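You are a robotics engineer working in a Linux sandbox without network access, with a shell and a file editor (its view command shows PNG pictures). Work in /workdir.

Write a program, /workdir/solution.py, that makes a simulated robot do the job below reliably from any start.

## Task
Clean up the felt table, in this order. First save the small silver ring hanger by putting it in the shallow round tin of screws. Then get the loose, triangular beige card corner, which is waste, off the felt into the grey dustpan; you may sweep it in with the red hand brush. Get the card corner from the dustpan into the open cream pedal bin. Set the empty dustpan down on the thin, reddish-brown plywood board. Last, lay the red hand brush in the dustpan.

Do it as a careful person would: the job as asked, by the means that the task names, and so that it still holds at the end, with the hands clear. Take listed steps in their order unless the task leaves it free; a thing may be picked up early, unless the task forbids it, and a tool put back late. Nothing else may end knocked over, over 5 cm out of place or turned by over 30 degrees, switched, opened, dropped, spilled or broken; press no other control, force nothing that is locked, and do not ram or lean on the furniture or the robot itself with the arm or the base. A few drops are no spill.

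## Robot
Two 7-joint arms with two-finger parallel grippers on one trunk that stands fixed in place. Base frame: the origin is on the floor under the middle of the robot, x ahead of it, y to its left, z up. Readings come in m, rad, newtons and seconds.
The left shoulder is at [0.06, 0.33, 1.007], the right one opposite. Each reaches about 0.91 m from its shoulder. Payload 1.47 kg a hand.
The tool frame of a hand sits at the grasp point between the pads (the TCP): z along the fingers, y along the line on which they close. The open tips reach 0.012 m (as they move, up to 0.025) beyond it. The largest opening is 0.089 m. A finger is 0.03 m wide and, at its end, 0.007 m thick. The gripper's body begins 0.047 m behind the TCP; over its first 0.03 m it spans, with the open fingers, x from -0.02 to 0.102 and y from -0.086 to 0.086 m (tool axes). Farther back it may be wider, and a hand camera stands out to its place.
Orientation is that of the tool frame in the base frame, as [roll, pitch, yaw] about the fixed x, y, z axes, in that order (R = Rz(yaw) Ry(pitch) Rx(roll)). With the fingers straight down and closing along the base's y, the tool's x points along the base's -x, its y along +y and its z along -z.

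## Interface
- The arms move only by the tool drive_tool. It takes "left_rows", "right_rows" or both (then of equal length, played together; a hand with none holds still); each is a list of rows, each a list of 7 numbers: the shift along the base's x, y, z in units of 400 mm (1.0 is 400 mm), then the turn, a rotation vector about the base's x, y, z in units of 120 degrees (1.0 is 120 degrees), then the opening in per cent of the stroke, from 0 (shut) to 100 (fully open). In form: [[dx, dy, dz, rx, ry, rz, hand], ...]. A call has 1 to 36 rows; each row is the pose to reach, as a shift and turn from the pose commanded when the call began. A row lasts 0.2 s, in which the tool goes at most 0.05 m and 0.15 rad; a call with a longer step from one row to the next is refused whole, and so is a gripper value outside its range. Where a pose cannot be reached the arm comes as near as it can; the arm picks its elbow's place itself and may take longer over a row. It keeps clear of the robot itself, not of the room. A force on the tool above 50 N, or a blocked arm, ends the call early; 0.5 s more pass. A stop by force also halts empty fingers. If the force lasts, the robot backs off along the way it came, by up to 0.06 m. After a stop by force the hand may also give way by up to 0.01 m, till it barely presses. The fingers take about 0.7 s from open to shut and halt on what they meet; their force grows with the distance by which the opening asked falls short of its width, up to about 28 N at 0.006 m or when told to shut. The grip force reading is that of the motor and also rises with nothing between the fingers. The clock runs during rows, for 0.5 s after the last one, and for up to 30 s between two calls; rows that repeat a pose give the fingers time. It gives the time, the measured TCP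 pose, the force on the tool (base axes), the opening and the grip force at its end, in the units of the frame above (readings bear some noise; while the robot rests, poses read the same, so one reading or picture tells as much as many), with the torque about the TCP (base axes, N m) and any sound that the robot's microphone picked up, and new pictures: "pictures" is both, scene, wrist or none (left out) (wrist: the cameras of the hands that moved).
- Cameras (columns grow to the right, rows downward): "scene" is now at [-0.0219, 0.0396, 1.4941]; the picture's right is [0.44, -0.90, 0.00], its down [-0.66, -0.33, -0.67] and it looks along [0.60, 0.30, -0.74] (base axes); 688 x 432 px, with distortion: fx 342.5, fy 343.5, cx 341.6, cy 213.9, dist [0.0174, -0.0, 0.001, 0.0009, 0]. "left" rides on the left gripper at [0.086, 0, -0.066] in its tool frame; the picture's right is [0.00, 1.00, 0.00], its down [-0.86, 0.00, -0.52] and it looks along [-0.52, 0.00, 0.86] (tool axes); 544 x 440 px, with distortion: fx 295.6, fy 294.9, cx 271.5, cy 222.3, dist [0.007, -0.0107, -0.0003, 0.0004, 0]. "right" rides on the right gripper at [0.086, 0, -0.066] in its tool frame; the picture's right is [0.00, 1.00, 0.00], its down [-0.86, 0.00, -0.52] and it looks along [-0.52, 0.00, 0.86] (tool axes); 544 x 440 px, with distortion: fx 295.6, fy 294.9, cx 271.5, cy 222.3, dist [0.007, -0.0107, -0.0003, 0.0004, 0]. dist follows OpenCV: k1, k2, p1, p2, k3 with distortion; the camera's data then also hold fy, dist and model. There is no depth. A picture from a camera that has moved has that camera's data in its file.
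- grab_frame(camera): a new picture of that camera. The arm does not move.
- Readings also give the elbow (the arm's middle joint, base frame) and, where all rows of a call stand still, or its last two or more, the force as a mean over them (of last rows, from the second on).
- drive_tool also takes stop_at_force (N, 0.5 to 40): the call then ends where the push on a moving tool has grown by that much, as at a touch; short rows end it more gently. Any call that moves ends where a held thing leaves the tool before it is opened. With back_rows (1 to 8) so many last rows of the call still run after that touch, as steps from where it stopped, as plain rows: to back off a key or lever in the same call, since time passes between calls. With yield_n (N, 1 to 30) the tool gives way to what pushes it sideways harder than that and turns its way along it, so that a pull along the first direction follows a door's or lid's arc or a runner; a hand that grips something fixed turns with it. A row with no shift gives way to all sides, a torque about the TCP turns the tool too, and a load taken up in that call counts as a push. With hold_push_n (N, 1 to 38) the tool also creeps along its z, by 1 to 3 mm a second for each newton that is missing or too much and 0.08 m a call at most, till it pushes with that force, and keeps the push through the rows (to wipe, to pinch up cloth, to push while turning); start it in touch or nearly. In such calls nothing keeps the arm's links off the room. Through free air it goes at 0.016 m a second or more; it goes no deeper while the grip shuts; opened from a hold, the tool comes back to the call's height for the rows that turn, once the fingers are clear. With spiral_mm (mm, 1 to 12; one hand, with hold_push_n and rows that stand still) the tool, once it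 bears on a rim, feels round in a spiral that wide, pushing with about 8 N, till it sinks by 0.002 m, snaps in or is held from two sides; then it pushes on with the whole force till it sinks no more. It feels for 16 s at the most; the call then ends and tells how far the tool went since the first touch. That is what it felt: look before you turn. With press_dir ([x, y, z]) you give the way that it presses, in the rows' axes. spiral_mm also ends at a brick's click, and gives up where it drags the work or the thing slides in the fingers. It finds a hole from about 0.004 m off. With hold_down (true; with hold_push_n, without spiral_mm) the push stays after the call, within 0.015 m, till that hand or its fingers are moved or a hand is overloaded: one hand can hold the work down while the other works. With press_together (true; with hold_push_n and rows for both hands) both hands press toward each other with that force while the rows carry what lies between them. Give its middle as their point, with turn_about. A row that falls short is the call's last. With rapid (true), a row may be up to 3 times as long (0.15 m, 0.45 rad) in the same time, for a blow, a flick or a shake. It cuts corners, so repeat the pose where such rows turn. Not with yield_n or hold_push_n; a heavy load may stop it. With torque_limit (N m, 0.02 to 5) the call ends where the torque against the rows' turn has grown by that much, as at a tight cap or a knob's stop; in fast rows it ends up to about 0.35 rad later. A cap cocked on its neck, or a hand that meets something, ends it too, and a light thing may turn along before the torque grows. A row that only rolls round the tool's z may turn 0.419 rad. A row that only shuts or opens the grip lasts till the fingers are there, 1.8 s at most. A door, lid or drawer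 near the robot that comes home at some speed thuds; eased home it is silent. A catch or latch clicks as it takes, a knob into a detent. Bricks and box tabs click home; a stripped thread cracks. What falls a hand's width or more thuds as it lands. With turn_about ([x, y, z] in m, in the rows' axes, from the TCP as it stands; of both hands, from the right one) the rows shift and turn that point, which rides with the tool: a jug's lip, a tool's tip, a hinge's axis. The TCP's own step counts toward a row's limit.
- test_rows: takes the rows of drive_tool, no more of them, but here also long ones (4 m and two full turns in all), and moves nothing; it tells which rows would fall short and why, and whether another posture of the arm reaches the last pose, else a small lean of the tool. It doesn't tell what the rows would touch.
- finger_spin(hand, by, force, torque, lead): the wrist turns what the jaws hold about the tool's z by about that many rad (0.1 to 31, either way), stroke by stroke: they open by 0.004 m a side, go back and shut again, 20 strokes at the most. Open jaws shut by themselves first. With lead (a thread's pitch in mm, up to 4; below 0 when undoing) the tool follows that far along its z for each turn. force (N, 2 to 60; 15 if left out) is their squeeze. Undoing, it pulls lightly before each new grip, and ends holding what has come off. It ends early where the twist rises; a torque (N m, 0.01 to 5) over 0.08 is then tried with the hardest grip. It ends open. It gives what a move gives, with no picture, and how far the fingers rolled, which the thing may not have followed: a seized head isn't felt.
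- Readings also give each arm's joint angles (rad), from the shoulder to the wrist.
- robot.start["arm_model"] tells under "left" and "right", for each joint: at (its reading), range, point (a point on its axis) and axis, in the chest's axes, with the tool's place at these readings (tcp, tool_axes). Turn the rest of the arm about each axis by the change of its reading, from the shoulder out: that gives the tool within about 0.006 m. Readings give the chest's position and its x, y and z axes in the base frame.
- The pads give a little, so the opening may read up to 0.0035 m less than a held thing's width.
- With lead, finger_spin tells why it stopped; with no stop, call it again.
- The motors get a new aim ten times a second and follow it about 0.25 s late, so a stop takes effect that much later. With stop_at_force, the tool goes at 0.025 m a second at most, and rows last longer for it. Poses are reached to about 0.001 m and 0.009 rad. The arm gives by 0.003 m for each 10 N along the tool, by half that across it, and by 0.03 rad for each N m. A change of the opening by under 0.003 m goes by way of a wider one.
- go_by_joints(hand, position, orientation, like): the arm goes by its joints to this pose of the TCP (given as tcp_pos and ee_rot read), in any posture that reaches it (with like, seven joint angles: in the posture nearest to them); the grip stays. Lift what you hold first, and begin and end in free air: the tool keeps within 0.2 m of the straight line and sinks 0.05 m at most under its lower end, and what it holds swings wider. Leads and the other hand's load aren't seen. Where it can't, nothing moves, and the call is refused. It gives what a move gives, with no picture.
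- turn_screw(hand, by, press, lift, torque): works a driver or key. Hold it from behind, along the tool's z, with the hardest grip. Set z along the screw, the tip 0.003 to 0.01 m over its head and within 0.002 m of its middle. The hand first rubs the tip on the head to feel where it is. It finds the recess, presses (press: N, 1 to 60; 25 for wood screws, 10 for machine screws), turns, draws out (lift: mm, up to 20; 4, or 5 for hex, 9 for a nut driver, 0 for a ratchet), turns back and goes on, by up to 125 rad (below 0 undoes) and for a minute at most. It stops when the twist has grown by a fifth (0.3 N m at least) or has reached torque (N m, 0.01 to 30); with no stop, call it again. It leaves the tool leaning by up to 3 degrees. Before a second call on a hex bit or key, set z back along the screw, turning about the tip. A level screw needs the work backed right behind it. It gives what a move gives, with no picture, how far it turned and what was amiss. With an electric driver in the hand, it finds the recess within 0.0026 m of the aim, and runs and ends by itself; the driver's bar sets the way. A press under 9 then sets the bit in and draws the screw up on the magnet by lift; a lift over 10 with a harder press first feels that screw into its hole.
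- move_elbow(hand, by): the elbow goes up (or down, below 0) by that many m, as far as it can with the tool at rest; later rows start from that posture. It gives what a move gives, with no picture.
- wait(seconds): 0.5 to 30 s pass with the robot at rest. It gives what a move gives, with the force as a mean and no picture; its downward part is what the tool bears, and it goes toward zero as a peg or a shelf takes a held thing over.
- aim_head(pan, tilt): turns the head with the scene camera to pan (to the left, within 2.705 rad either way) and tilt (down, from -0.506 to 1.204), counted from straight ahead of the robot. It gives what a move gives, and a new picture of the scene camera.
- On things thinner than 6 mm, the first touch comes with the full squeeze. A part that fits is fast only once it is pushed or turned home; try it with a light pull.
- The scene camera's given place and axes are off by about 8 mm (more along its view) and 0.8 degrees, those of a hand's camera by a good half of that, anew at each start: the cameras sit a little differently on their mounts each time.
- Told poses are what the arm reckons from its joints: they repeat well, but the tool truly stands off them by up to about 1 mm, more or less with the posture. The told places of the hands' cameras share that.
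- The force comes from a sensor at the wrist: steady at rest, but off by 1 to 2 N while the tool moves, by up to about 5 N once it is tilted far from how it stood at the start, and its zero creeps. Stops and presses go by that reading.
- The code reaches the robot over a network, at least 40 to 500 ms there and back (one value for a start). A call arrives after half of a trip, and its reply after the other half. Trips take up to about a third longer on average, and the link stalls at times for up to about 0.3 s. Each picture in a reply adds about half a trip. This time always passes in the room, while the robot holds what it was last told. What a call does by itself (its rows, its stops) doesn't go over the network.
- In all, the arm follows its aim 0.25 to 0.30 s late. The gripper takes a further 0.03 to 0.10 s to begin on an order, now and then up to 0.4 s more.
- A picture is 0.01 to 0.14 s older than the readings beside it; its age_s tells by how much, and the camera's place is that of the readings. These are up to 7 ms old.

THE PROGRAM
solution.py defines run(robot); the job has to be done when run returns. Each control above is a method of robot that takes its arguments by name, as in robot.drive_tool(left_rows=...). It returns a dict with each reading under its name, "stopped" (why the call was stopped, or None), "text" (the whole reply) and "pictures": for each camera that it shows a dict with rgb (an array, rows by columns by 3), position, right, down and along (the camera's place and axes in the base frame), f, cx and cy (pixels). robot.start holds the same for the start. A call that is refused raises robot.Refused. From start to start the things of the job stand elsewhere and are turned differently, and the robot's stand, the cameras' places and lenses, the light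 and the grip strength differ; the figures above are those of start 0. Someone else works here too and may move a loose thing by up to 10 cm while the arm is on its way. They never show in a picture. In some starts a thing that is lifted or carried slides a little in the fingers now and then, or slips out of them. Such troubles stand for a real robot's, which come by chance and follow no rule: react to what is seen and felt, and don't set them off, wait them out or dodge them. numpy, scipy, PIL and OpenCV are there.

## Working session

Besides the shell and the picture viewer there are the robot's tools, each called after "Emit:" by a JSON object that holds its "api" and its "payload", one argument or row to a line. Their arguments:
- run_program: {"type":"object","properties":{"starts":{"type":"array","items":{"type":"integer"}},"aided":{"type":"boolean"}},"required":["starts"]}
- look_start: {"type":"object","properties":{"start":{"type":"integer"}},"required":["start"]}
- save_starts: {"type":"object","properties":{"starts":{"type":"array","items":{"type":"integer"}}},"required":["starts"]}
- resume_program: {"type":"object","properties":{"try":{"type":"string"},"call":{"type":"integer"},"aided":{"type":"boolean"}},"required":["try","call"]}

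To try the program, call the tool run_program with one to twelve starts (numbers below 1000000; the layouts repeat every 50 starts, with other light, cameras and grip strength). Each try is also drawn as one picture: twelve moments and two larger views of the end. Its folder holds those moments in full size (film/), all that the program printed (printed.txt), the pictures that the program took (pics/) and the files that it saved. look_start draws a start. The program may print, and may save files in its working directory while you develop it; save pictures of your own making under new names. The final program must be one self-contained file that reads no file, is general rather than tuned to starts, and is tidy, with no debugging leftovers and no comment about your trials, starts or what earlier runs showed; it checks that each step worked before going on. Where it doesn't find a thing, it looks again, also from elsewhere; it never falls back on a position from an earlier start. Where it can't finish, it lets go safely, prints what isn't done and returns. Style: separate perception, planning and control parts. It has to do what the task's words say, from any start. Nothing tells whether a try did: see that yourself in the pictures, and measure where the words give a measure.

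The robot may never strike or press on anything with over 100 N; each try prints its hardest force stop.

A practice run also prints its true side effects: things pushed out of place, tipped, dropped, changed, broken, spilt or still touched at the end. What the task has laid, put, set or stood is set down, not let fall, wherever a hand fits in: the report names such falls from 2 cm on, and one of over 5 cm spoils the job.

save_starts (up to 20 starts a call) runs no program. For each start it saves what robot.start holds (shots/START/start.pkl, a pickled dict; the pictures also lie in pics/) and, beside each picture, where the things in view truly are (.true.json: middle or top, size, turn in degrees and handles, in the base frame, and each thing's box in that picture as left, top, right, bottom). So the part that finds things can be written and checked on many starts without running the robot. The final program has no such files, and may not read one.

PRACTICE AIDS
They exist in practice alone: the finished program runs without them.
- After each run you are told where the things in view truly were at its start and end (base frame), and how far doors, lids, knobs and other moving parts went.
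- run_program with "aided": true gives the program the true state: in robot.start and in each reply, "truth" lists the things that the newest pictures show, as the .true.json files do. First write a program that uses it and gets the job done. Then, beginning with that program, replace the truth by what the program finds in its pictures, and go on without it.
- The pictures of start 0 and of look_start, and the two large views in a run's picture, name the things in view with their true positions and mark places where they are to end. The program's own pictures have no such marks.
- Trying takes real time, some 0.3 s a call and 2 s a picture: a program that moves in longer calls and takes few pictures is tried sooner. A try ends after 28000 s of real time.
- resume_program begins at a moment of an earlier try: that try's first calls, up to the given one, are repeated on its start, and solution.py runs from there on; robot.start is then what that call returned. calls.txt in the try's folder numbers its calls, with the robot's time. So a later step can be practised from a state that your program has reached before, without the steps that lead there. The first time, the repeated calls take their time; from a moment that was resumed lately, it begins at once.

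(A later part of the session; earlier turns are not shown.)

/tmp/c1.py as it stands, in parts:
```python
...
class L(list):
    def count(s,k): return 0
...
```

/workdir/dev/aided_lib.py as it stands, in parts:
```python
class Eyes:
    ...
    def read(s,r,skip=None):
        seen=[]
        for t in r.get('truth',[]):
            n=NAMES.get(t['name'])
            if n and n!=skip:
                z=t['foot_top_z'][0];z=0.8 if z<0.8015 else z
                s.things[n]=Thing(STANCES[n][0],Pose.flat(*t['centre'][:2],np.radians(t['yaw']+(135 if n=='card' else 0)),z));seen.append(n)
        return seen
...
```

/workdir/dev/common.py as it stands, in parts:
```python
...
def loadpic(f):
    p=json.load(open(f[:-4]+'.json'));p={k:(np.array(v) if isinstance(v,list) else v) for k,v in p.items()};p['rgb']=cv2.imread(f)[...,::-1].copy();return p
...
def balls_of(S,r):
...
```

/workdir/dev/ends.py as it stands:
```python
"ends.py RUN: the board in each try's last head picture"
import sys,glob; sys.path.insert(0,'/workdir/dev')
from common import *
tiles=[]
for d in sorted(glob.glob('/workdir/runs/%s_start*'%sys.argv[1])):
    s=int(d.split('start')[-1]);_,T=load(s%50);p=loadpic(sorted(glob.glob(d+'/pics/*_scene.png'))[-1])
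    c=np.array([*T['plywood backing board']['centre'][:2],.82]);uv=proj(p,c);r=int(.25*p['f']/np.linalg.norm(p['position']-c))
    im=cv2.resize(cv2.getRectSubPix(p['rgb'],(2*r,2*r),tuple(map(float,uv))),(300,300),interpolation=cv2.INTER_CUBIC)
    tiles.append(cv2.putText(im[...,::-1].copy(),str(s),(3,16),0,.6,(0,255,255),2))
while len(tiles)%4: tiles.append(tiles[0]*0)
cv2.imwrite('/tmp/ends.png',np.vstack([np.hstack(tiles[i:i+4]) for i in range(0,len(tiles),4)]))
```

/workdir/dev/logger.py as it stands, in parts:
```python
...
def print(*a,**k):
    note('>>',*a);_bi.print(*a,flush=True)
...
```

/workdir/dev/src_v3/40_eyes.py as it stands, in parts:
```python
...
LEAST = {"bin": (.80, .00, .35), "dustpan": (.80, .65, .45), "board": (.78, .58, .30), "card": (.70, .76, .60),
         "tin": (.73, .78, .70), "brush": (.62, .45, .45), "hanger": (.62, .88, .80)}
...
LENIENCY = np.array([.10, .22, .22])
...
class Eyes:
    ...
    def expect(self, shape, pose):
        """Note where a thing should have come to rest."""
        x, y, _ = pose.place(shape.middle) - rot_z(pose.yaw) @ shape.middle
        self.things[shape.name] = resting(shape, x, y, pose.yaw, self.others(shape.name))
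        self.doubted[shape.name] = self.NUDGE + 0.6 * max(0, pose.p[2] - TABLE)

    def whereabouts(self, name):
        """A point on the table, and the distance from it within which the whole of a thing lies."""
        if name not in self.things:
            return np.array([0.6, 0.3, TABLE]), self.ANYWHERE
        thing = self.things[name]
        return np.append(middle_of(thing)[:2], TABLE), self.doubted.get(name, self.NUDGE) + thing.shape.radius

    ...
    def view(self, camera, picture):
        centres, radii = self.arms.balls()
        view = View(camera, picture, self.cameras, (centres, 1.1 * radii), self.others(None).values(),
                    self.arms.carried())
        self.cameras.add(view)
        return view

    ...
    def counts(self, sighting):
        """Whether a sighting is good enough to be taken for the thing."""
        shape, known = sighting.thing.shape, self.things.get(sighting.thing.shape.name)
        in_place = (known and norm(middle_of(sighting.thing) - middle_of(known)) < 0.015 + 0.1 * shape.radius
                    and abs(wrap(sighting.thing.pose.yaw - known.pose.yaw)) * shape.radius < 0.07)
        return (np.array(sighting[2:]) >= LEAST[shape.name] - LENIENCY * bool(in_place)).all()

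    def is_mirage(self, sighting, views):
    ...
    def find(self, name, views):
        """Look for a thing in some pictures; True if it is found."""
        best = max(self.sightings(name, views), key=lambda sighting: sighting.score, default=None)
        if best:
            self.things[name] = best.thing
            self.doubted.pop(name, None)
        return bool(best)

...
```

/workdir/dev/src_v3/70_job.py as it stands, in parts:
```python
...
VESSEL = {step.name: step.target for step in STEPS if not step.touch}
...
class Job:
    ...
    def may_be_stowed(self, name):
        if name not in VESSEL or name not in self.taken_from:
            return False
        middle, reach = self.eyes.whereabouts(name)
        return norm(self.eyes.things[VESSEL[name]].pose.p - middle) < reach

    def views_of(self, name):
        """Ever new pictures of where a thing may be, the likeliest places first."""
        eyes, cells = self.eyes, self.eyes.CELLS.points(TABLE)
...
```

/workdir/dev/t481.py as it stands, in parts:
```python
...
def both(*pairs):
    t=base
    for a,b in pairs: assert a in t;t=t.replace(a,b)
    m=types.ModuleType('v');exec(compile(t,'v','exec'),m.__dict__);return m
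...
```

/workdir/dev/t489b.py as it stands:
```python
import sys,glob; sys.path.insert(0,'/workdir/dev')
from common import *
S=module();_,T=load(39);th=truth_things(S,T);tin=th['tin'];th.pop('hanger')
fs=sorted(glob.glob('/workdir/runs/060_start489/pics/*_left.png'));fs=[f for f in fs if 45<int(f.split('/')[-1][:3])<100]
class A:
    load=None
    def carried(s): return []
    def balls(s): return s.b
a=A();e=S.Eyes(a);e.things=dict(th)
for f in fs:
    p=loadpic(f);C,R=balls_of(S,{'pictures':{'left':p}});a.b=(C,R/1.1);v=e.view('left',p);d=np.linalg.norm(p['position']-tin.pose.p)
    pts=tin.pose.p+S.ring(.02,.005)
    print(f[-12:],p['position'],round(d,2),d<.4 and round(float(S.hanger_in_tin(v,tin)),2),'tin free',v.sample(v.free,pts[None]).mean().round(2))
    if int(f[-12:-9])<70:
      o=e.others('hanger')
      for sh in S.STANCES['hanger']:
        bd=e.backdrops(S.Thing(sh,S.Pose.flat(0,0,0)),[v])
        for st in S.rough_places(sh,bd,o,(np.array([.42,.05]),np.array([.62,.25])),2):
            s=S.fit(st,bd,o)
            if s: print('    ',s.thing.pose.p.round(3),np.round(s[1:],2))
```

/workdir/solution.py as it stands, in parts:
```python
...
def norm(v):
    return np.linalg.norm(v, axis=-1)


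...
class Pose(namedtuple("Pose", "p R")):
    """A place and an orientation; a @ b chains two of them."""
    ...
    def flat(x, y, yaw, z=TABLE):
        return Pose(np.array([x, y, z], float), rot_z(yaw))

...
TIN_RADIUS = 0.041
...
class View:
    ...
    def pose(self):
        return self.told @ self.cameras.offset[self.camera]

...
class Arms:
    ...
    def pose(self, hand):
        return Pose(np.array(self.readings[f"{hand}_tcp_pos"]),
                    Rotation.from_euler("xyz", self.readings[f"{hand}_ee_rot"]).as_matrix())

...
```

```bash
cd /workdir/dev; python3 - <<'E'
def sub(f,a,b):
    t=open(f).read();assert t.count(a)==1,a;open(f,'w').write(t.replace(a,b))
sub('src/40_eyes.py','''        return (np.array(sighting[2:]) >= LEAST[shape.name] - LENIENCY * bool(in_place)).all()
''','''        astray = shape.name == "hanger" and shape.name in self.doubted  # It may lie hard by something else.
        return (np.array(sighting[2:]) >= LEAST[shape.name] - LENIENCY * (1 if in_place else 0.3 * astray)).all()
''')
sub('src/70_job.py','''        middle, reach = self.eyes.whereabouts(name)
        return norm(self.eyes.things[VESSEL[name]].pose.p - middle) < reach
''','''        middle, reach = self.eyes.whereabouts(name)
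        if name == "hanger":  # Screws can pass for the hanger, so it has to have left the hand near the tin.
            reach = min(reach, self.eyes.NUDGE + TIN_RADIUS)
        return norm(self.eyes.things[VESSEL[name]].pose.p - middle) < reach
''')
E
cat src/*.py > ../solution.py; cp ../solution.py final_v5.py; diff final_v4.py ../solution.py; awk 'length>120' ../solution.py | wc -l
cat >> t489b.py <<'E'
p=loadpic(fs[0]);C,R=balls_of(S,{'pictures':{'left':p}});a.b=(C,R/1.1);v=e.view('left',p)
e.expect(S.HANGER,S.Pose.flat(.55,.06,0,.92));print('found',e.find('hanger',[v]),e.things['hanger'].pose.p)
E
timeout 40 python3 t489b.py | tail -1
```

```text
1192c1192,1193
<         return (np.array(sighting[2:]) >= LEAST[shape.name] - LENIENCY * bool(in_place)).all()
---
>         astray = shape.name == "hanger" and shape.name in self.doubted  # It may lie hard by something else.
>         return (np.array(sighting[2:]) >= LEAST[shape.name] - LENIENCY * (1 if in_place else 0.3 * astray)).all()
2329a2331,2332
>         if name == "hanger":  # Screws can pass for the hanger, so it has to have left the hand near the tin.
>             reach = min(reach, self.eyes.NUDGE + TIN_RADIUS)
0
found True [0.51757127 0.15196473 0.8       ]
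```

Emit:
{"api": "run_program", "payload": {
  "starts": [489,498,499,500,501,502,503,504,505,506,507]
}}

```text
start 489: the program ran to its end; ended at 276 s after 143 calls; force stops 0; side effects: none; picture: runs/061_start489/film.png
truly, at the start (base frame, m): picture hanger middle [0.489, 0.23, 0.807], turned 0.0 degrees; screw tin middle [0.511, -0.162, 0.807], turned 19.0 degrees; card corner middle [0.372, -0.32, 0.813], turned -83.0 degrees; dustpan middle [0.37, 0.138, 0.832], turned -90.0 degrees; pedal bin middle [0.327, 0.518, 0.972], turned -86.0 degrees; plywood backing board middle [0.735, 0.238, 0.802], turned 178.0 degrees; hand brush middle [0.768, 0.466, 0.839], turned -11.0 degrees; pedal bin lid middle [0.475, 0.528, 1.274], turned to 94.0 degrees (shut 0.0, open 94.0)
truly, at the end (base frame, m): picture hanger middle [0.514, -0.162, 0.812], turned -24.0 degrees; screw tin middle [0.511, -0.162, 0.807], turned 19.0 degrees; dustpan middle [0.732, 0.235, 0.836], turned 179.0 degrees; pedal bin middle [0.327, 0.518, 0.972], turned -86.0 degrees; plywood backing board middle [0.735, 0.238, 0.802], turned 178.0 degrees; hand brush middle [0.7, 0.264, 0.846], turned -122.0 degrees; pedal bin lid middle [0.475, 0.528, 1.274], turned to 94.0 degrees (shut 0.0, open 94.0); pedal middle [0.177, 0.508, 0.839], turned to -0.0 degrees (shut 0.0, open 6.0)
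truly, parts that move: pedal bin lid turns from 0 (shut) to 94 (open) degrees: 94 at the start, 94 to 94 on the way, 94 at the end; pedal turns from 0 (shut) to 6 (open) degrees: -0 at the start, -0 to -0 on the way, -0 at the end; stapler base turns from 170 (shut) to 0 (open) degrees: 0.2 at the start, 0.2 to 0.2 on the way, 0.2 at the end; stapler handle turns from 0 (shut) to 8 (open) degrees: -0 at the start, -0 to -0 on the way, -0 at the end
The table is cleaned up.

start 498: the program ran to its end; ended at 258 s after 124 calls; force stops 0; side effects: none; picture: runs/061_start498/film.png
truly, at the start (base frame, m): picture hanger middle [0.489, 0.48, 0.807], turned 0.0 degrees; screw tin middle [0.531, 0.06, 0.807], turned 139.0 degrees; card corner middle [0.415, 0.149, 0.813], turned -81.0 degrees; dustpan middle [0.37, 0.388, 0.832], turned -90.0 degrees; pedal bin middle [0.279, 0.742, 0.972], turned 95.0 degrees; plywood backing board middle [0.766, 0.584, 0.802], turned 102.0 degrees; hand brush middle [0.647, 0.876, 0.839], turned 174.0 degrees
truly, at the end (base frame, m): picture hanger middle [0.533, 0.06, 0.813], turned -58.0 degrees; screw tin middle [0.531, 0.06, 0.807], turned 139.0 degrees; dustpan middle [0.769, 0.582, 0.836], turned 103.0 degrees; pedal bin middle [0.279, 0.742, 0.972], turned 95.0 degrees; plywood backing board middle [0.766, 0.584, 0.802], turned 102.0 degrees; hand brush middle [0.781, 0.606, 0.846], turned 148.0 degrees; pedal bin lid middle [0.132, 0.73, 1.274], turned to 94.0 degrees (shut 0.0, open 94.0)
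truly, parts that move: stapler handle turns from 0 (shut) to 8 (open) degrees: -0 at the start, -0 to -0 on the way, -0 at the end; stapler base turns from 170 (shut) to 0 (open) degrees: 0.2 at the start, 0.2 to 0.2 on the way, 0.2 at the end; pedal turns from 0 (shut) to 6 (open) degrees: -0 at the start, -0 to -0 on the way, -0 at the end; pedal bin lid turns from 0 (shut) to 94 (open) degrees: 94 at the start, 94 to 94 on the way, 94 at the end
The table is cleaned up.

start 499: the program ran to its end; ended at 352 s after 203 calls; force stops 0; side effects: none; picture: runs/061_start499/film.png
truly, at the start (base frame, m): picture hanger middle [0.539, 0.33, 0.807], turned 0.0 degrees; screw tin middle [0.62, -0.063, 0.807], turned -85.0 degrees; card corner middle [0.268, -0.229, 0.813], turned -173.0 degrees; dustpan middle [0.42, 0.238, 0.832], turned -90.0 degrees; pedal bin middle [0.41, 0.616, 0.972], turned -179.0 degrees; plywood backing board middle [0.743, 0.371, 0.802], turned 91.0 degrees; hand brush middle [0.689, 0.659, 0.839], turned -159.0 degrees; pedal bin lid middle [0.412, 0.468, 1.274], turned to 94.0 degrees (shut 0.0, open 94.0)
truly, at the end (base frame, m): screw tin middle [0.62, -0.063, 0.807], turned -85.0 degrees; dustpan middle [0.745, 0.367, 0.836], turned 91.0 degrees; pedal bin middle [0.41, 0.616, 0.972], turned -179.0 degrees; plywood backing board middle [0.743, 0.371, 0.802], turned 91.0 degrees; hand brush middle [0.76, 0.388, 0.846], turned 137.0 degrees; pedal bin lid middle [0.412, 0.468, 1.274], turned to 94.0 degrees (shut 0.0, open 94.0)
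truly, parts that move: pedal bin lid turns from 0 (shut) to 94 (open) degrees: 94 at the start, 94 to 94 on the way, 94 at the end; stapler base turns from 170 (shut) to 0 (open) degrees: 0.2 at the start, 0.2 to 0.2 on the way, 0.2 at the end; stapler handle turns from 0 (shut) to 8 (open) degrees: -0 at the start, -0 to -0 on the way, -0 at the end; pedal turns from 0 (shut) to 6 (open) degrees: -0 at the start, -0 to -0 on the way, -0 at the end
Trying again: the way down is not free.
Trying again: the way down is not free.
Trying again: the way down is not free.
Trying again: the way down is not free.
The table is cleaned up.

start 500: the program ran to its end; ended at 487 s after 256 calls; force stops 0; side effects: none; picture: runs/061_start500/film.png
truly, at the start (base frame, m): picture hanger middle [0.69, 0.18, 0.807], turned 0.0 degrees; screw tin middle [0.669, -0.216, 0.807], turned 58.0 degrees; card corner middle [0.406, -0.177, 0.813], turned -137.0 degrees; dustpan middle [0.57, 0.088, 0.832], turned -90.0 degrees; pedal bin middle [0.527, 0.447, 0.972], turned 156.0 degrees; plywood backing board middle [0.9, 0.15, 0.802], turned -90.0 degrees; hand brush middle [0.959, 0.549, 0.839], turned 154.0 degrees; pedal bin lid middle [0.468, 0.311, 1.274], turned to 94.0 degrees (shut 0.0, open 94.0)
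truly, at the end (base frame, m): picture hanger middle [0.676, -0.224, 0.815], turned -11.0 degrees; screw tin middle [0.669, -0.216, 0.807], turned 58.0 degrees; dustpan middle [0.884, 0.135, 0.836], turned -90.0 degrees; pedal bin middle [0.536, 0.441, 0.972], turned 160.0 degrees; plywood backing board middle [0.9, 0.15, 0.802], turned -90.0 degrees; hand brush middle [0.929, 0.107, 0.847], turned 179.0 degrees; pedal bin lid middle [0.484, 0.303, 1.274], turned to 94.0 degrees (shut 0.0, open 94.0)
truly, parts that move: pedal bin lid turns from 0 (shut) to 94 (open) degrees: 94 at the start, 94 to 94 on the way, 94 at the end; stapler base turns from 170 (shut) to 0 (open) degrees: 0.2 at the start, 0.2 to 0.2 on the way, 0.2 at the end; stapler handle turns from 0 (shut) to 8 (open) degrees: -0 at the start, -0 to -0 on the way, -0 at the end; pedal turns from 0 (shut) to 6 (open) degrees: -0 at the start, -0 to -0 on the way, -0 at the end
Trying again: the way down is not free.
Trying again: the dustpan cannot be brought to its place like this.
The table is cleaned up.

start 501: the program ran to its end; ended at 262 s after 148 calls; force stops 0; side effects: none; picture: runs/061_start501/film.png
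truly, at the start (base frame, m): picture hanger middle [0.489, 0.38, 0.807], turned 0.0 degrees; screw tin middle [0.467, 0.003, 0.807], turned -64.0 degrees; card corner middle [0.43, -0.116, 0.813], turned -42.0 degrees; dustpan middle [0.37, 0.288, 0.832], turned -90.0 degrees; pedal bin middle [0.332, 0.667, 0.972], turned -108.0 degrees; plywood backing board middle [0.7, 0.35, 0.802], turned -90.0 degrees; hand brush middle [0.822, 0.647, 0.839], turned -7.0 degrees
truly, at the end (base frame, m): picture hanger middle [0.471, 0.003, 0.812], turned -57.0 degrees; screw tin middle [0.467, 0.003, 0.807], turned -64.0 degrees; dustpan middle [0.696, 0.345, 0.836], turned 91.0 degrees; pedal bin middle [0.332, 0.667, 0.972], turned -108.0 degrees; plywood backing board middle [0.7, 0.35, 0.802], turned -90.0 degrees; hand brush middle [0.666, 0.379, 0.846], turned 31.0 degrees; pedal bin lid middle [0.472, 0.62, 1.274], turned to 94.0 degrees (shut 0.0, open 94.0); pedal middle [0.19, 0.714, 0.839], turned to -0.0 degrees (shut 0.0, open 6.0)
truly, parts that move: stapler base turns from 170 (shut) to 0 (open) degrees: 0.2 at the start, 0.2 to 0.2 on the way, 0.2 at the end; stapler handle turns from 0 (shut) to 8 (open) degrees: -0 at the start, -0 to -0 on the way, -0 at the end; pedal bin lid turns from 0 (shut) to 94 (open) degrees: 94 at the start, 94 to 94 on the way, 94 at the end; pedal turns from 0 (shut) to 6 (open) degrees: -0 at the start, -0 to -0 on the way, -0 at the end
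Trying again: the way down is not free.
The table is cleaned up.

start 502: the program ran to its end; ended at 285 s after 146 calls; force stops 0; side effects: none; picture: runs/061_start502/film.png
truly, at the start (base frame, m): picture hanger middle [0.489, 0.28, 0.807], turned 0.0 degrees; screw tin middle [0.471, -0.146, 0.807], turned 110.0 degrees; card corner middle [0.402, -0.036, 0.813], turned -11.0 degrees; dustpan middle [0.37, 0.187, 0.832], turned -90.0 degrees; pedal bin middle [0.34, 0.51, 0.972], turned 0.0 degrees; plywood backing board middle [0.744, 0.359, 0.802], turned 106.0 degrees; hand brush middle [0.807, 0.664, 0.839], turned -167.0 degrees; pedal bin lid middle [0.34, 0.658, 1.274], turned to 94.0 degrees (shut 0.0, open 94.0)
truly, at the end (base frame, m): picture hanger middle [0.472, -0.142, 0.811], turned -49.0 degrees; screw tin middle [0.471, -0.146, 0.807], turned 110.0 degrees; dustpan middle [0.744, 0.355, 0.836], turned 106.0 degrees; pedal bin middle [0.34, 0.51, 0.972], turned 0.0 degrees; plywood backing board middle [0.744, 0.359, 0.802], turned 106.0 degrees; hand brush middle [0.772, 0.398, 0.846], turned 166.0 degrees; pedal bin lid middle [0.34, 0.658, 1.274], turned to 94.0 degrees (shut 0.0, open 94.0); pedal middle [0.34, 0.36, 0.839], turned to -0.0 degrees (shut 0.0, open 6.0)
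truly, parts that move: pedal bin lid turns from 0 (shut) to 94 (open) degrees: 94 at the start, 94 to 94 on the way, 94 at the end; pedal turns from 0 (shut) to 6 (open) degrees: -0 at the start, -0 to -0 on the way, -0 at the end; stapler handle turns from 0 (shut) to 8 (open) degrees: -0 at the start, -0 to -0 on the way, -0 at the end; stapler base turns from 170 (shut) to 0 (open) degrees: 0.1 at the start, 0.1 to 0.1 on the way, 0.1 at the end
The table is cleaned up.

start 503: the program ran to its end; ended at 229 s after 129 calls; force stops 0; side effects: none; picture: runs/061_start503/film.png
truly, at the start (base frame, m): picture hanger middle [0.489, 0.38, 0.807], turned 0.0 degrees; screw tin middle [0.533, 0.0, 0.807], turned 172.0 degrees; card corner middle [0.412, 0.019, 0.813], turned 85.0 degrees; dustpan middle [0.37, 0.288, 0.832], turned -90.0 degrees; pedal bin middle [0.325, 0.646, 0.972], turned -97.0 degrees; plywood backing board middle [0.857, 0.391, 0.802], turned 0.0 degrees; hand brush middle [0.901, 0.652, 0.839], turned -162.0 degrees
truly, at the end (base frame, m): picture hanger middle [0.534, 0.002, 0.813], turned -33.0 degrees; screw tin middle [0.533, 0.0, 0.807], turned 172.0 degrees; dustpan middle [0.857, 0.39, 0.836], turned -180.0 degrees; pedal bin middle [0.325, 0.646, 0.972], turned -97.0 degrees; plywood backing board middle [0.857, 0.391, 0.802], turned 0.0 degrees; hand brush middle [0.843, 0.37, 0.846], turned 134.0 degrees; pedal bin lid middle [0.472, 0.627, 1.274], turned to 94.0 degrees (shut 0.0, open 94.0); pedal middle [0.176, 0.665, 0.839], turned to -0.0 degrees (shut 0.0, open 6.0)
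truly, parts that move: stapler base turns from 170 (shut) to 0 (open) degrees: 0.2 at the start, 0.2 to 0.2 on the way, 0.2 at the end; stapler handle turns from 0 (shut) to 8 (open) degrees: -0 at the start, -0 to -0 on the way, -0 at the end; pedal bin lid turns from 0 (shut) to 94 (open) degrees: 94 at the start, 94 to 94 on the way, 94 at the end; pedal turns from 0 (shut) to 6 (open) degrees: -0 at the start, -0 to -0 on the way, -0 at the end
The table is cleaned up.

start 504: the program ran to its end; ended at 287 s after 156 calls; force stops 0; side effects: none; picture: runs/061_start504/film.png
truly, at the start (base frame, m): picture hanger middle [0.489, 0.28, 0.807], turned 0.0 degrees; screw tin middle [0.564, -0.029, 0.807], turned -84.0 degrees; card corner middle [0.364, -0.362, 0.813], turned -99.0 degrees; dustpan middle [0.37, 0.188, 0.832], turned -90.0 degrees; pedal bin middle [0.35, 0.583, 0.972], turned -102.0 degrees; plywood backing board middle [0.775, 0.266, 0.802], turned -6.0 degrees; hand brush middle [0.69, 0.554, 0.839], turned -10.0 degrees; pedal bin lid middle [0.495, 0.554, 1.274], turned to 94.0 degrees (shut 0.0, open 94.0)
truly, at the end (base frame, m): picture hanger middle [0.567, -0.028, 0.813], turned -52.0 degrees; screw tin middle [0.564, -0.029, 0.807], turned -84.0 degrees; dustpan middle [0.774, 0.264, 0.836], turned 174.0 degrees; pedal bin middle [0.35, 0.583, 0.972], turned -102.0 degrees; plywood backing board middle [0.775, 0.266, 0.802], turned -6.0 degrees; hand brush middle [0.759, 0.282, 0.846], turned -141.0 degrees; pedal bin lid middle [0.495, 0.554, 1.274], turned to 94.0 degrees (shut 0.0, open 94.0); pedal middle [0.203, 0.613, 0.839], turned to -0.0 degrees (shut 0.0, open 6.0)
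truly, parts that move: pedal bin lid turns from 0 (shut) to 94 (open) degrees: 94 at the start, 94 to 94 on the way, 94 at the end; stapler base turns from 170 (shut) to 0 (open) degrees: 0.2 at the start, 0.2 to 0.2 on the way, 0.2 at the end; stapler handle turns from 0 (shut) to 8 (open) degrees: -0 at the start, -0 to -0 on the way, -0 at the end; pedal turns from 0 (shut) to 6 (open) degrees: -0 at the start, -0 to -0 on the way, -0 at the end
The table is cleaned up.

start 505: the program ran to its end; ended at 278 s after 146 calls; force stops 0; side effects: none; picture: runs/061_start505/film.png
truly, at the start (base frame, m): picture hanger middle [0.489, 0.28, 0.807], turned 0.0 degrees; screw tin middle [0.557, -0.078, 0.807], turned -140.0 degrees; card corner middle [0.268, -0.184, 0.813], turned -147.0 degrees; dustpan middle [0.37, 0.188, 0.832], turned -90.0 degrees; pedal bin middle [0.323, 0.579, 0.973], turned -172.0 degrees; plywood backing board middle [0.7, 0.25, 0.802], turned -90.0 degrees; hand brush middle [0.58, 0.583, 0.839], turned 117.0 degrees; pedal bin lid middle [0.343, 0.43, 1.274], turned to 94.0 degrees (shut 0.0, open 94.0)
truly, at the end (base frame, m): picture hanger middle [0.564, -0.082, 0.813], turned -57.0 degrees; screw tin middle [0.557, -0.078, 0.807], turned -140.0 degrees; dustpan middle [0.698, 0.251, 0.836], turned 91.0 degrees; pedal bin middle [0.323, 0.579, 0.973], turned -172.0 degrees; plywood backing board middle [0.7, 0.25, 0.802], turned -90.0 degrees; hand brush middle [0.686, 0.27, 0.846], turned 46.0 degrees; pedal bin lid middle [0.343, 0.43, 1.274], turned to 94.0 degrees (shut 0.0, open 94.0)
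truly, parts that move: pedal bin lid turns from 0 (shut) to 94 (open) degrees: 94 at the start, 94 to 94 on the way, 94 at the end; stapler base turns from 170 (shut) to 0 (open) degrees: 0.2 at the start, 0.2 to 0.2 on the way, 0.2 at the end; stapler handle turns from 0 (shut) to 8 (open) degrees: -0 at the start, -0 to -0 on the way, -0 at the end; pedal turns from 0 (shut) to 6 (open) degrees: -0 at the start, -0 to -0 on the way, -0 at the end
The table is cleaned up.

start 506: the program ran to its end; ended at 343 s after 159 calls; force stops 0; side effects: none; picture: runs/061_start506/film.png
truly, at the start (base frame, m): picture hanger middle [0.489, 0.28, 0.807], turned 0.0 degrees; screw tin middle [0.472, -0.054, 0.807], turned -36.0 degrees; card corner middle [0.351, -0.064, 0.813], turned 1.0 degrees; dustpan middle [0.37, 0.188, 0.832], turned -90.0 degrees; pedal bin middle [0.312, 0.54, 0.972], turned -114.0 degrees; plywood backing board middle [0.7, 0.25, 0.802], turned -90.0 degrees; hand brush middle [0.602, 0.584, 0.839], turned -57.0 degrees; pedal bin lid middle [0.447, 0.48, 1.274], turned to 94.0 degrees (shut 0.0, open 94.0)
truly, at the end (base frame, m): picture hanger middle [0.479, -0.057, 0.811], turned -107.0 degrees; screw tin middle [0.472, -0.054, 0.807], turned -36.0 degrees; dustpan middle [0.699, 0.25, 0.836], turned 91.0 degrees; pedal bin middle [0.312, 0.54, 0.972], turned -114.0 degrees; plywood backing board middle [0.7, 0.25, 0.802], turned -90.0 degrees; hand brush middle [0.716, 0.272, 0.846], turned 136.0 degrees; pedal bin lid middle [0.447, 0.48, 1.274], turned to 94.0 degrees (shut 0.0, open 94.0); pedal middle [0.175, 0.601, 0.839], turned to -0.0 degrees (shut 0.0, open 6.0)
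truly, parts that move: pedal bin lid turns from 0 (shut) to 94 (open) degrees: 94 at the start, 94 to 94 on the way, 94 at the end; pedal turns from 0 (shut) to 6 (open) degrees: -0 at the start, -0 to -0 on the way, -0 at the end; stapler handle turns from 0 (shut) to 8 (open) degrees: -0 at the start, -0 to -0 on the way, -0 at the end; stapler base turns from 170 (shut) to 0 (open) degrees: 0.2 at the start, 0.2 to 0.2 on the way, 0.2 at the end
The table is cleaned up.

start 507: the program ran to its end; ended at 268 s after 144 calls; force stops 0; side effects: none; picture: runs/061_start507/film.png
truly, at the start (base frame, m): picture hanger middle [0.489, 0.33, 0.807], turned 0.0 degrees; screw tin middle [0.543, -0.078, 0.807], turned -164.0 degrees; card corner middle [0.328, -0.113, 0.813], turned 40.0 degrees; dustpan middle [0.37, 0.238, 0.832], turned -90.0 degrees; pedal bin middle [0.351, 0.614, 0.972], turned 168.0 degrees; plywood backing board middle [0.733, 0.279, 0.802], turned -174.0 degrees; hand brush middle [0.688, 0.638, 0.839], turned -42.0 degrees; pedal bin lid middle [0.32, 0.469, 1.274], turned to 94.0 degrees (shut 0.0, open 94.0)
truly, at the end (base frame, m): picture hanger middle [0.548, -0.081, 0.813], turned -67.0 degrees; screw tin middle [0.543, -0.078, 0.807], turned -164.0 degrees; dustpan middle [0.729, 0.279, 0.836], turned -173.0 degrees; pedal bin middle [0.351, 0.614, 0.972], turned 168.0 degrees; plywood backing board middle [0.733, 0.279, 0.802], turned -174.0 degrees; hand brush middle [0.707, 0.26, 0.846], turned 142.0 degrees; pedal bin lid middle [0.32, 0.469, 1.274], turned to 94.0 degrees (shut 0.0, open 94.0)
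truly, parts that move: pedal bin lid turns from 0 (shut) to 94 (open) degrees: 94 at the start, 94 to 94 on the way, 94 at the end; stapler base turns from 170 (shut) to 0 (open) degrees: 0.2 at the start, 0.2 to 0.2 on the way, 0.2 at the end; stapler handle turns from 0 (shut) to 8 (open) degrees: -0 at the start, -0 to -0 on the way, -0 at the end; pedal turns from 0 (shut) to 6 (open) degrees: -0 at the start, -0 to -0 on the way, -0 at the end
The table is cleaned up.
```

```bash
cd /workdir/dev; python3 proof.py 061; python3 ends.py 061; python3 -c "
import cv2,numpy as np
cv2.imwrite('/tmp/both.png',np.vstack([cv2.imread('/tmp/proof.png'),cv2.imread('/tmp/ends.png')]))"; cmp final_v5.py ../solution.py && cmp ../runs/061_start507/solution.py ../solution.py && echo same; grep -n -E "open\(|truth|imwrite|pickle" ../solution.py | head
```

```text
same
```

View /tmp/both.png

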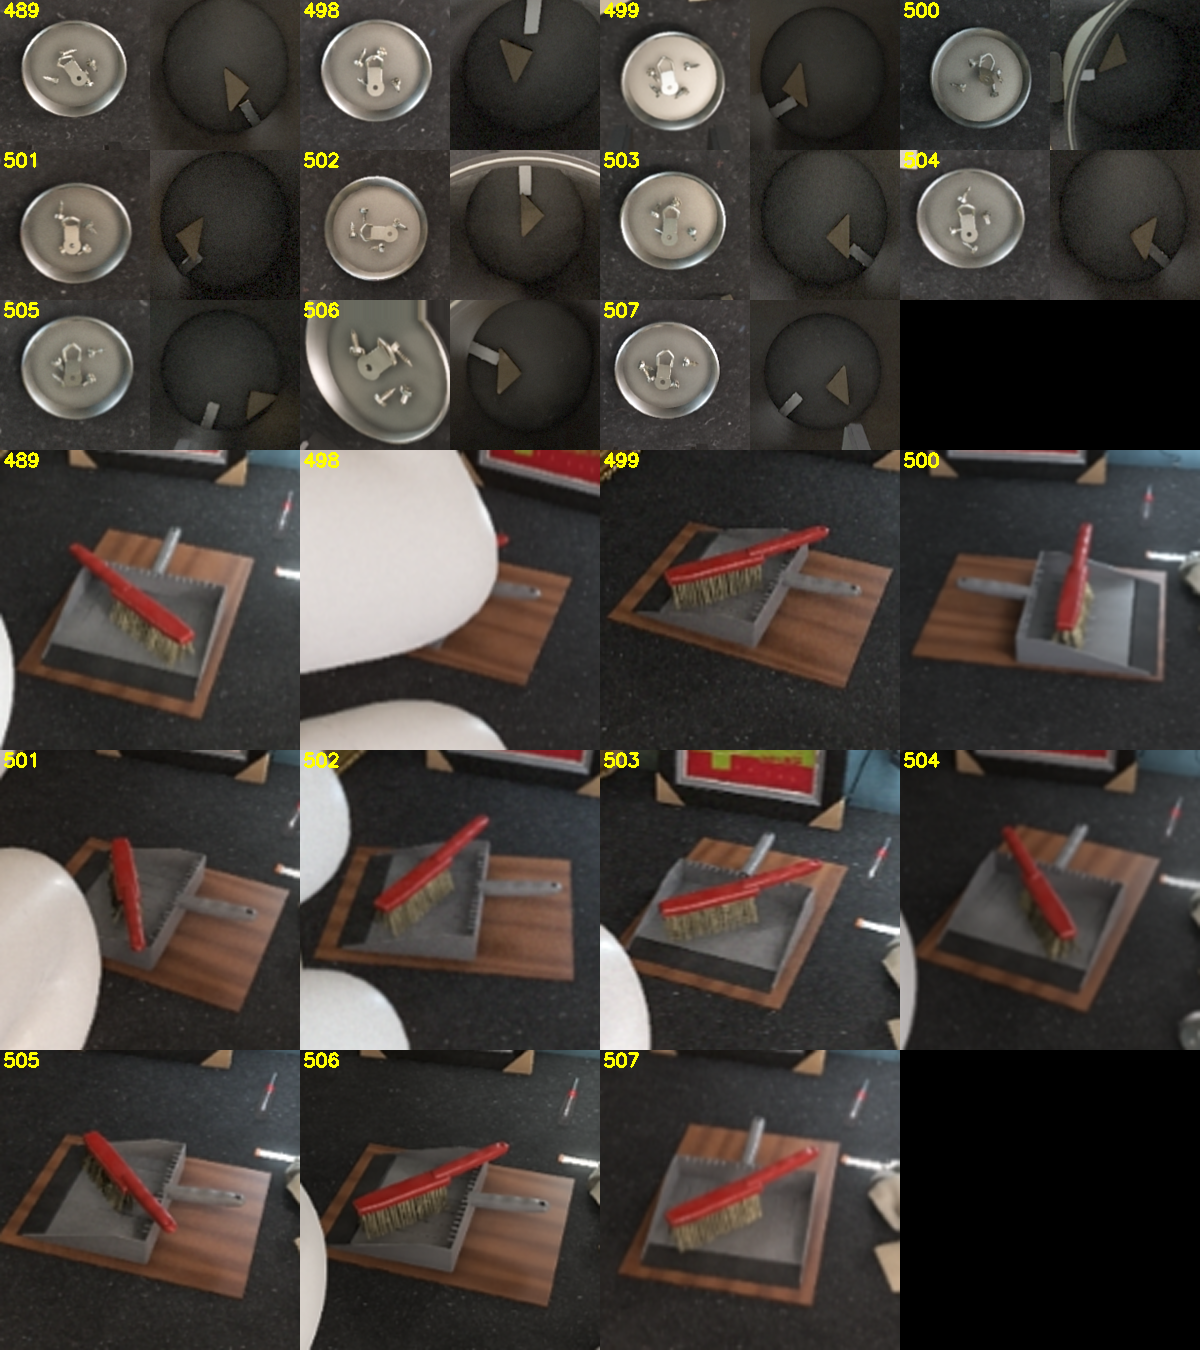

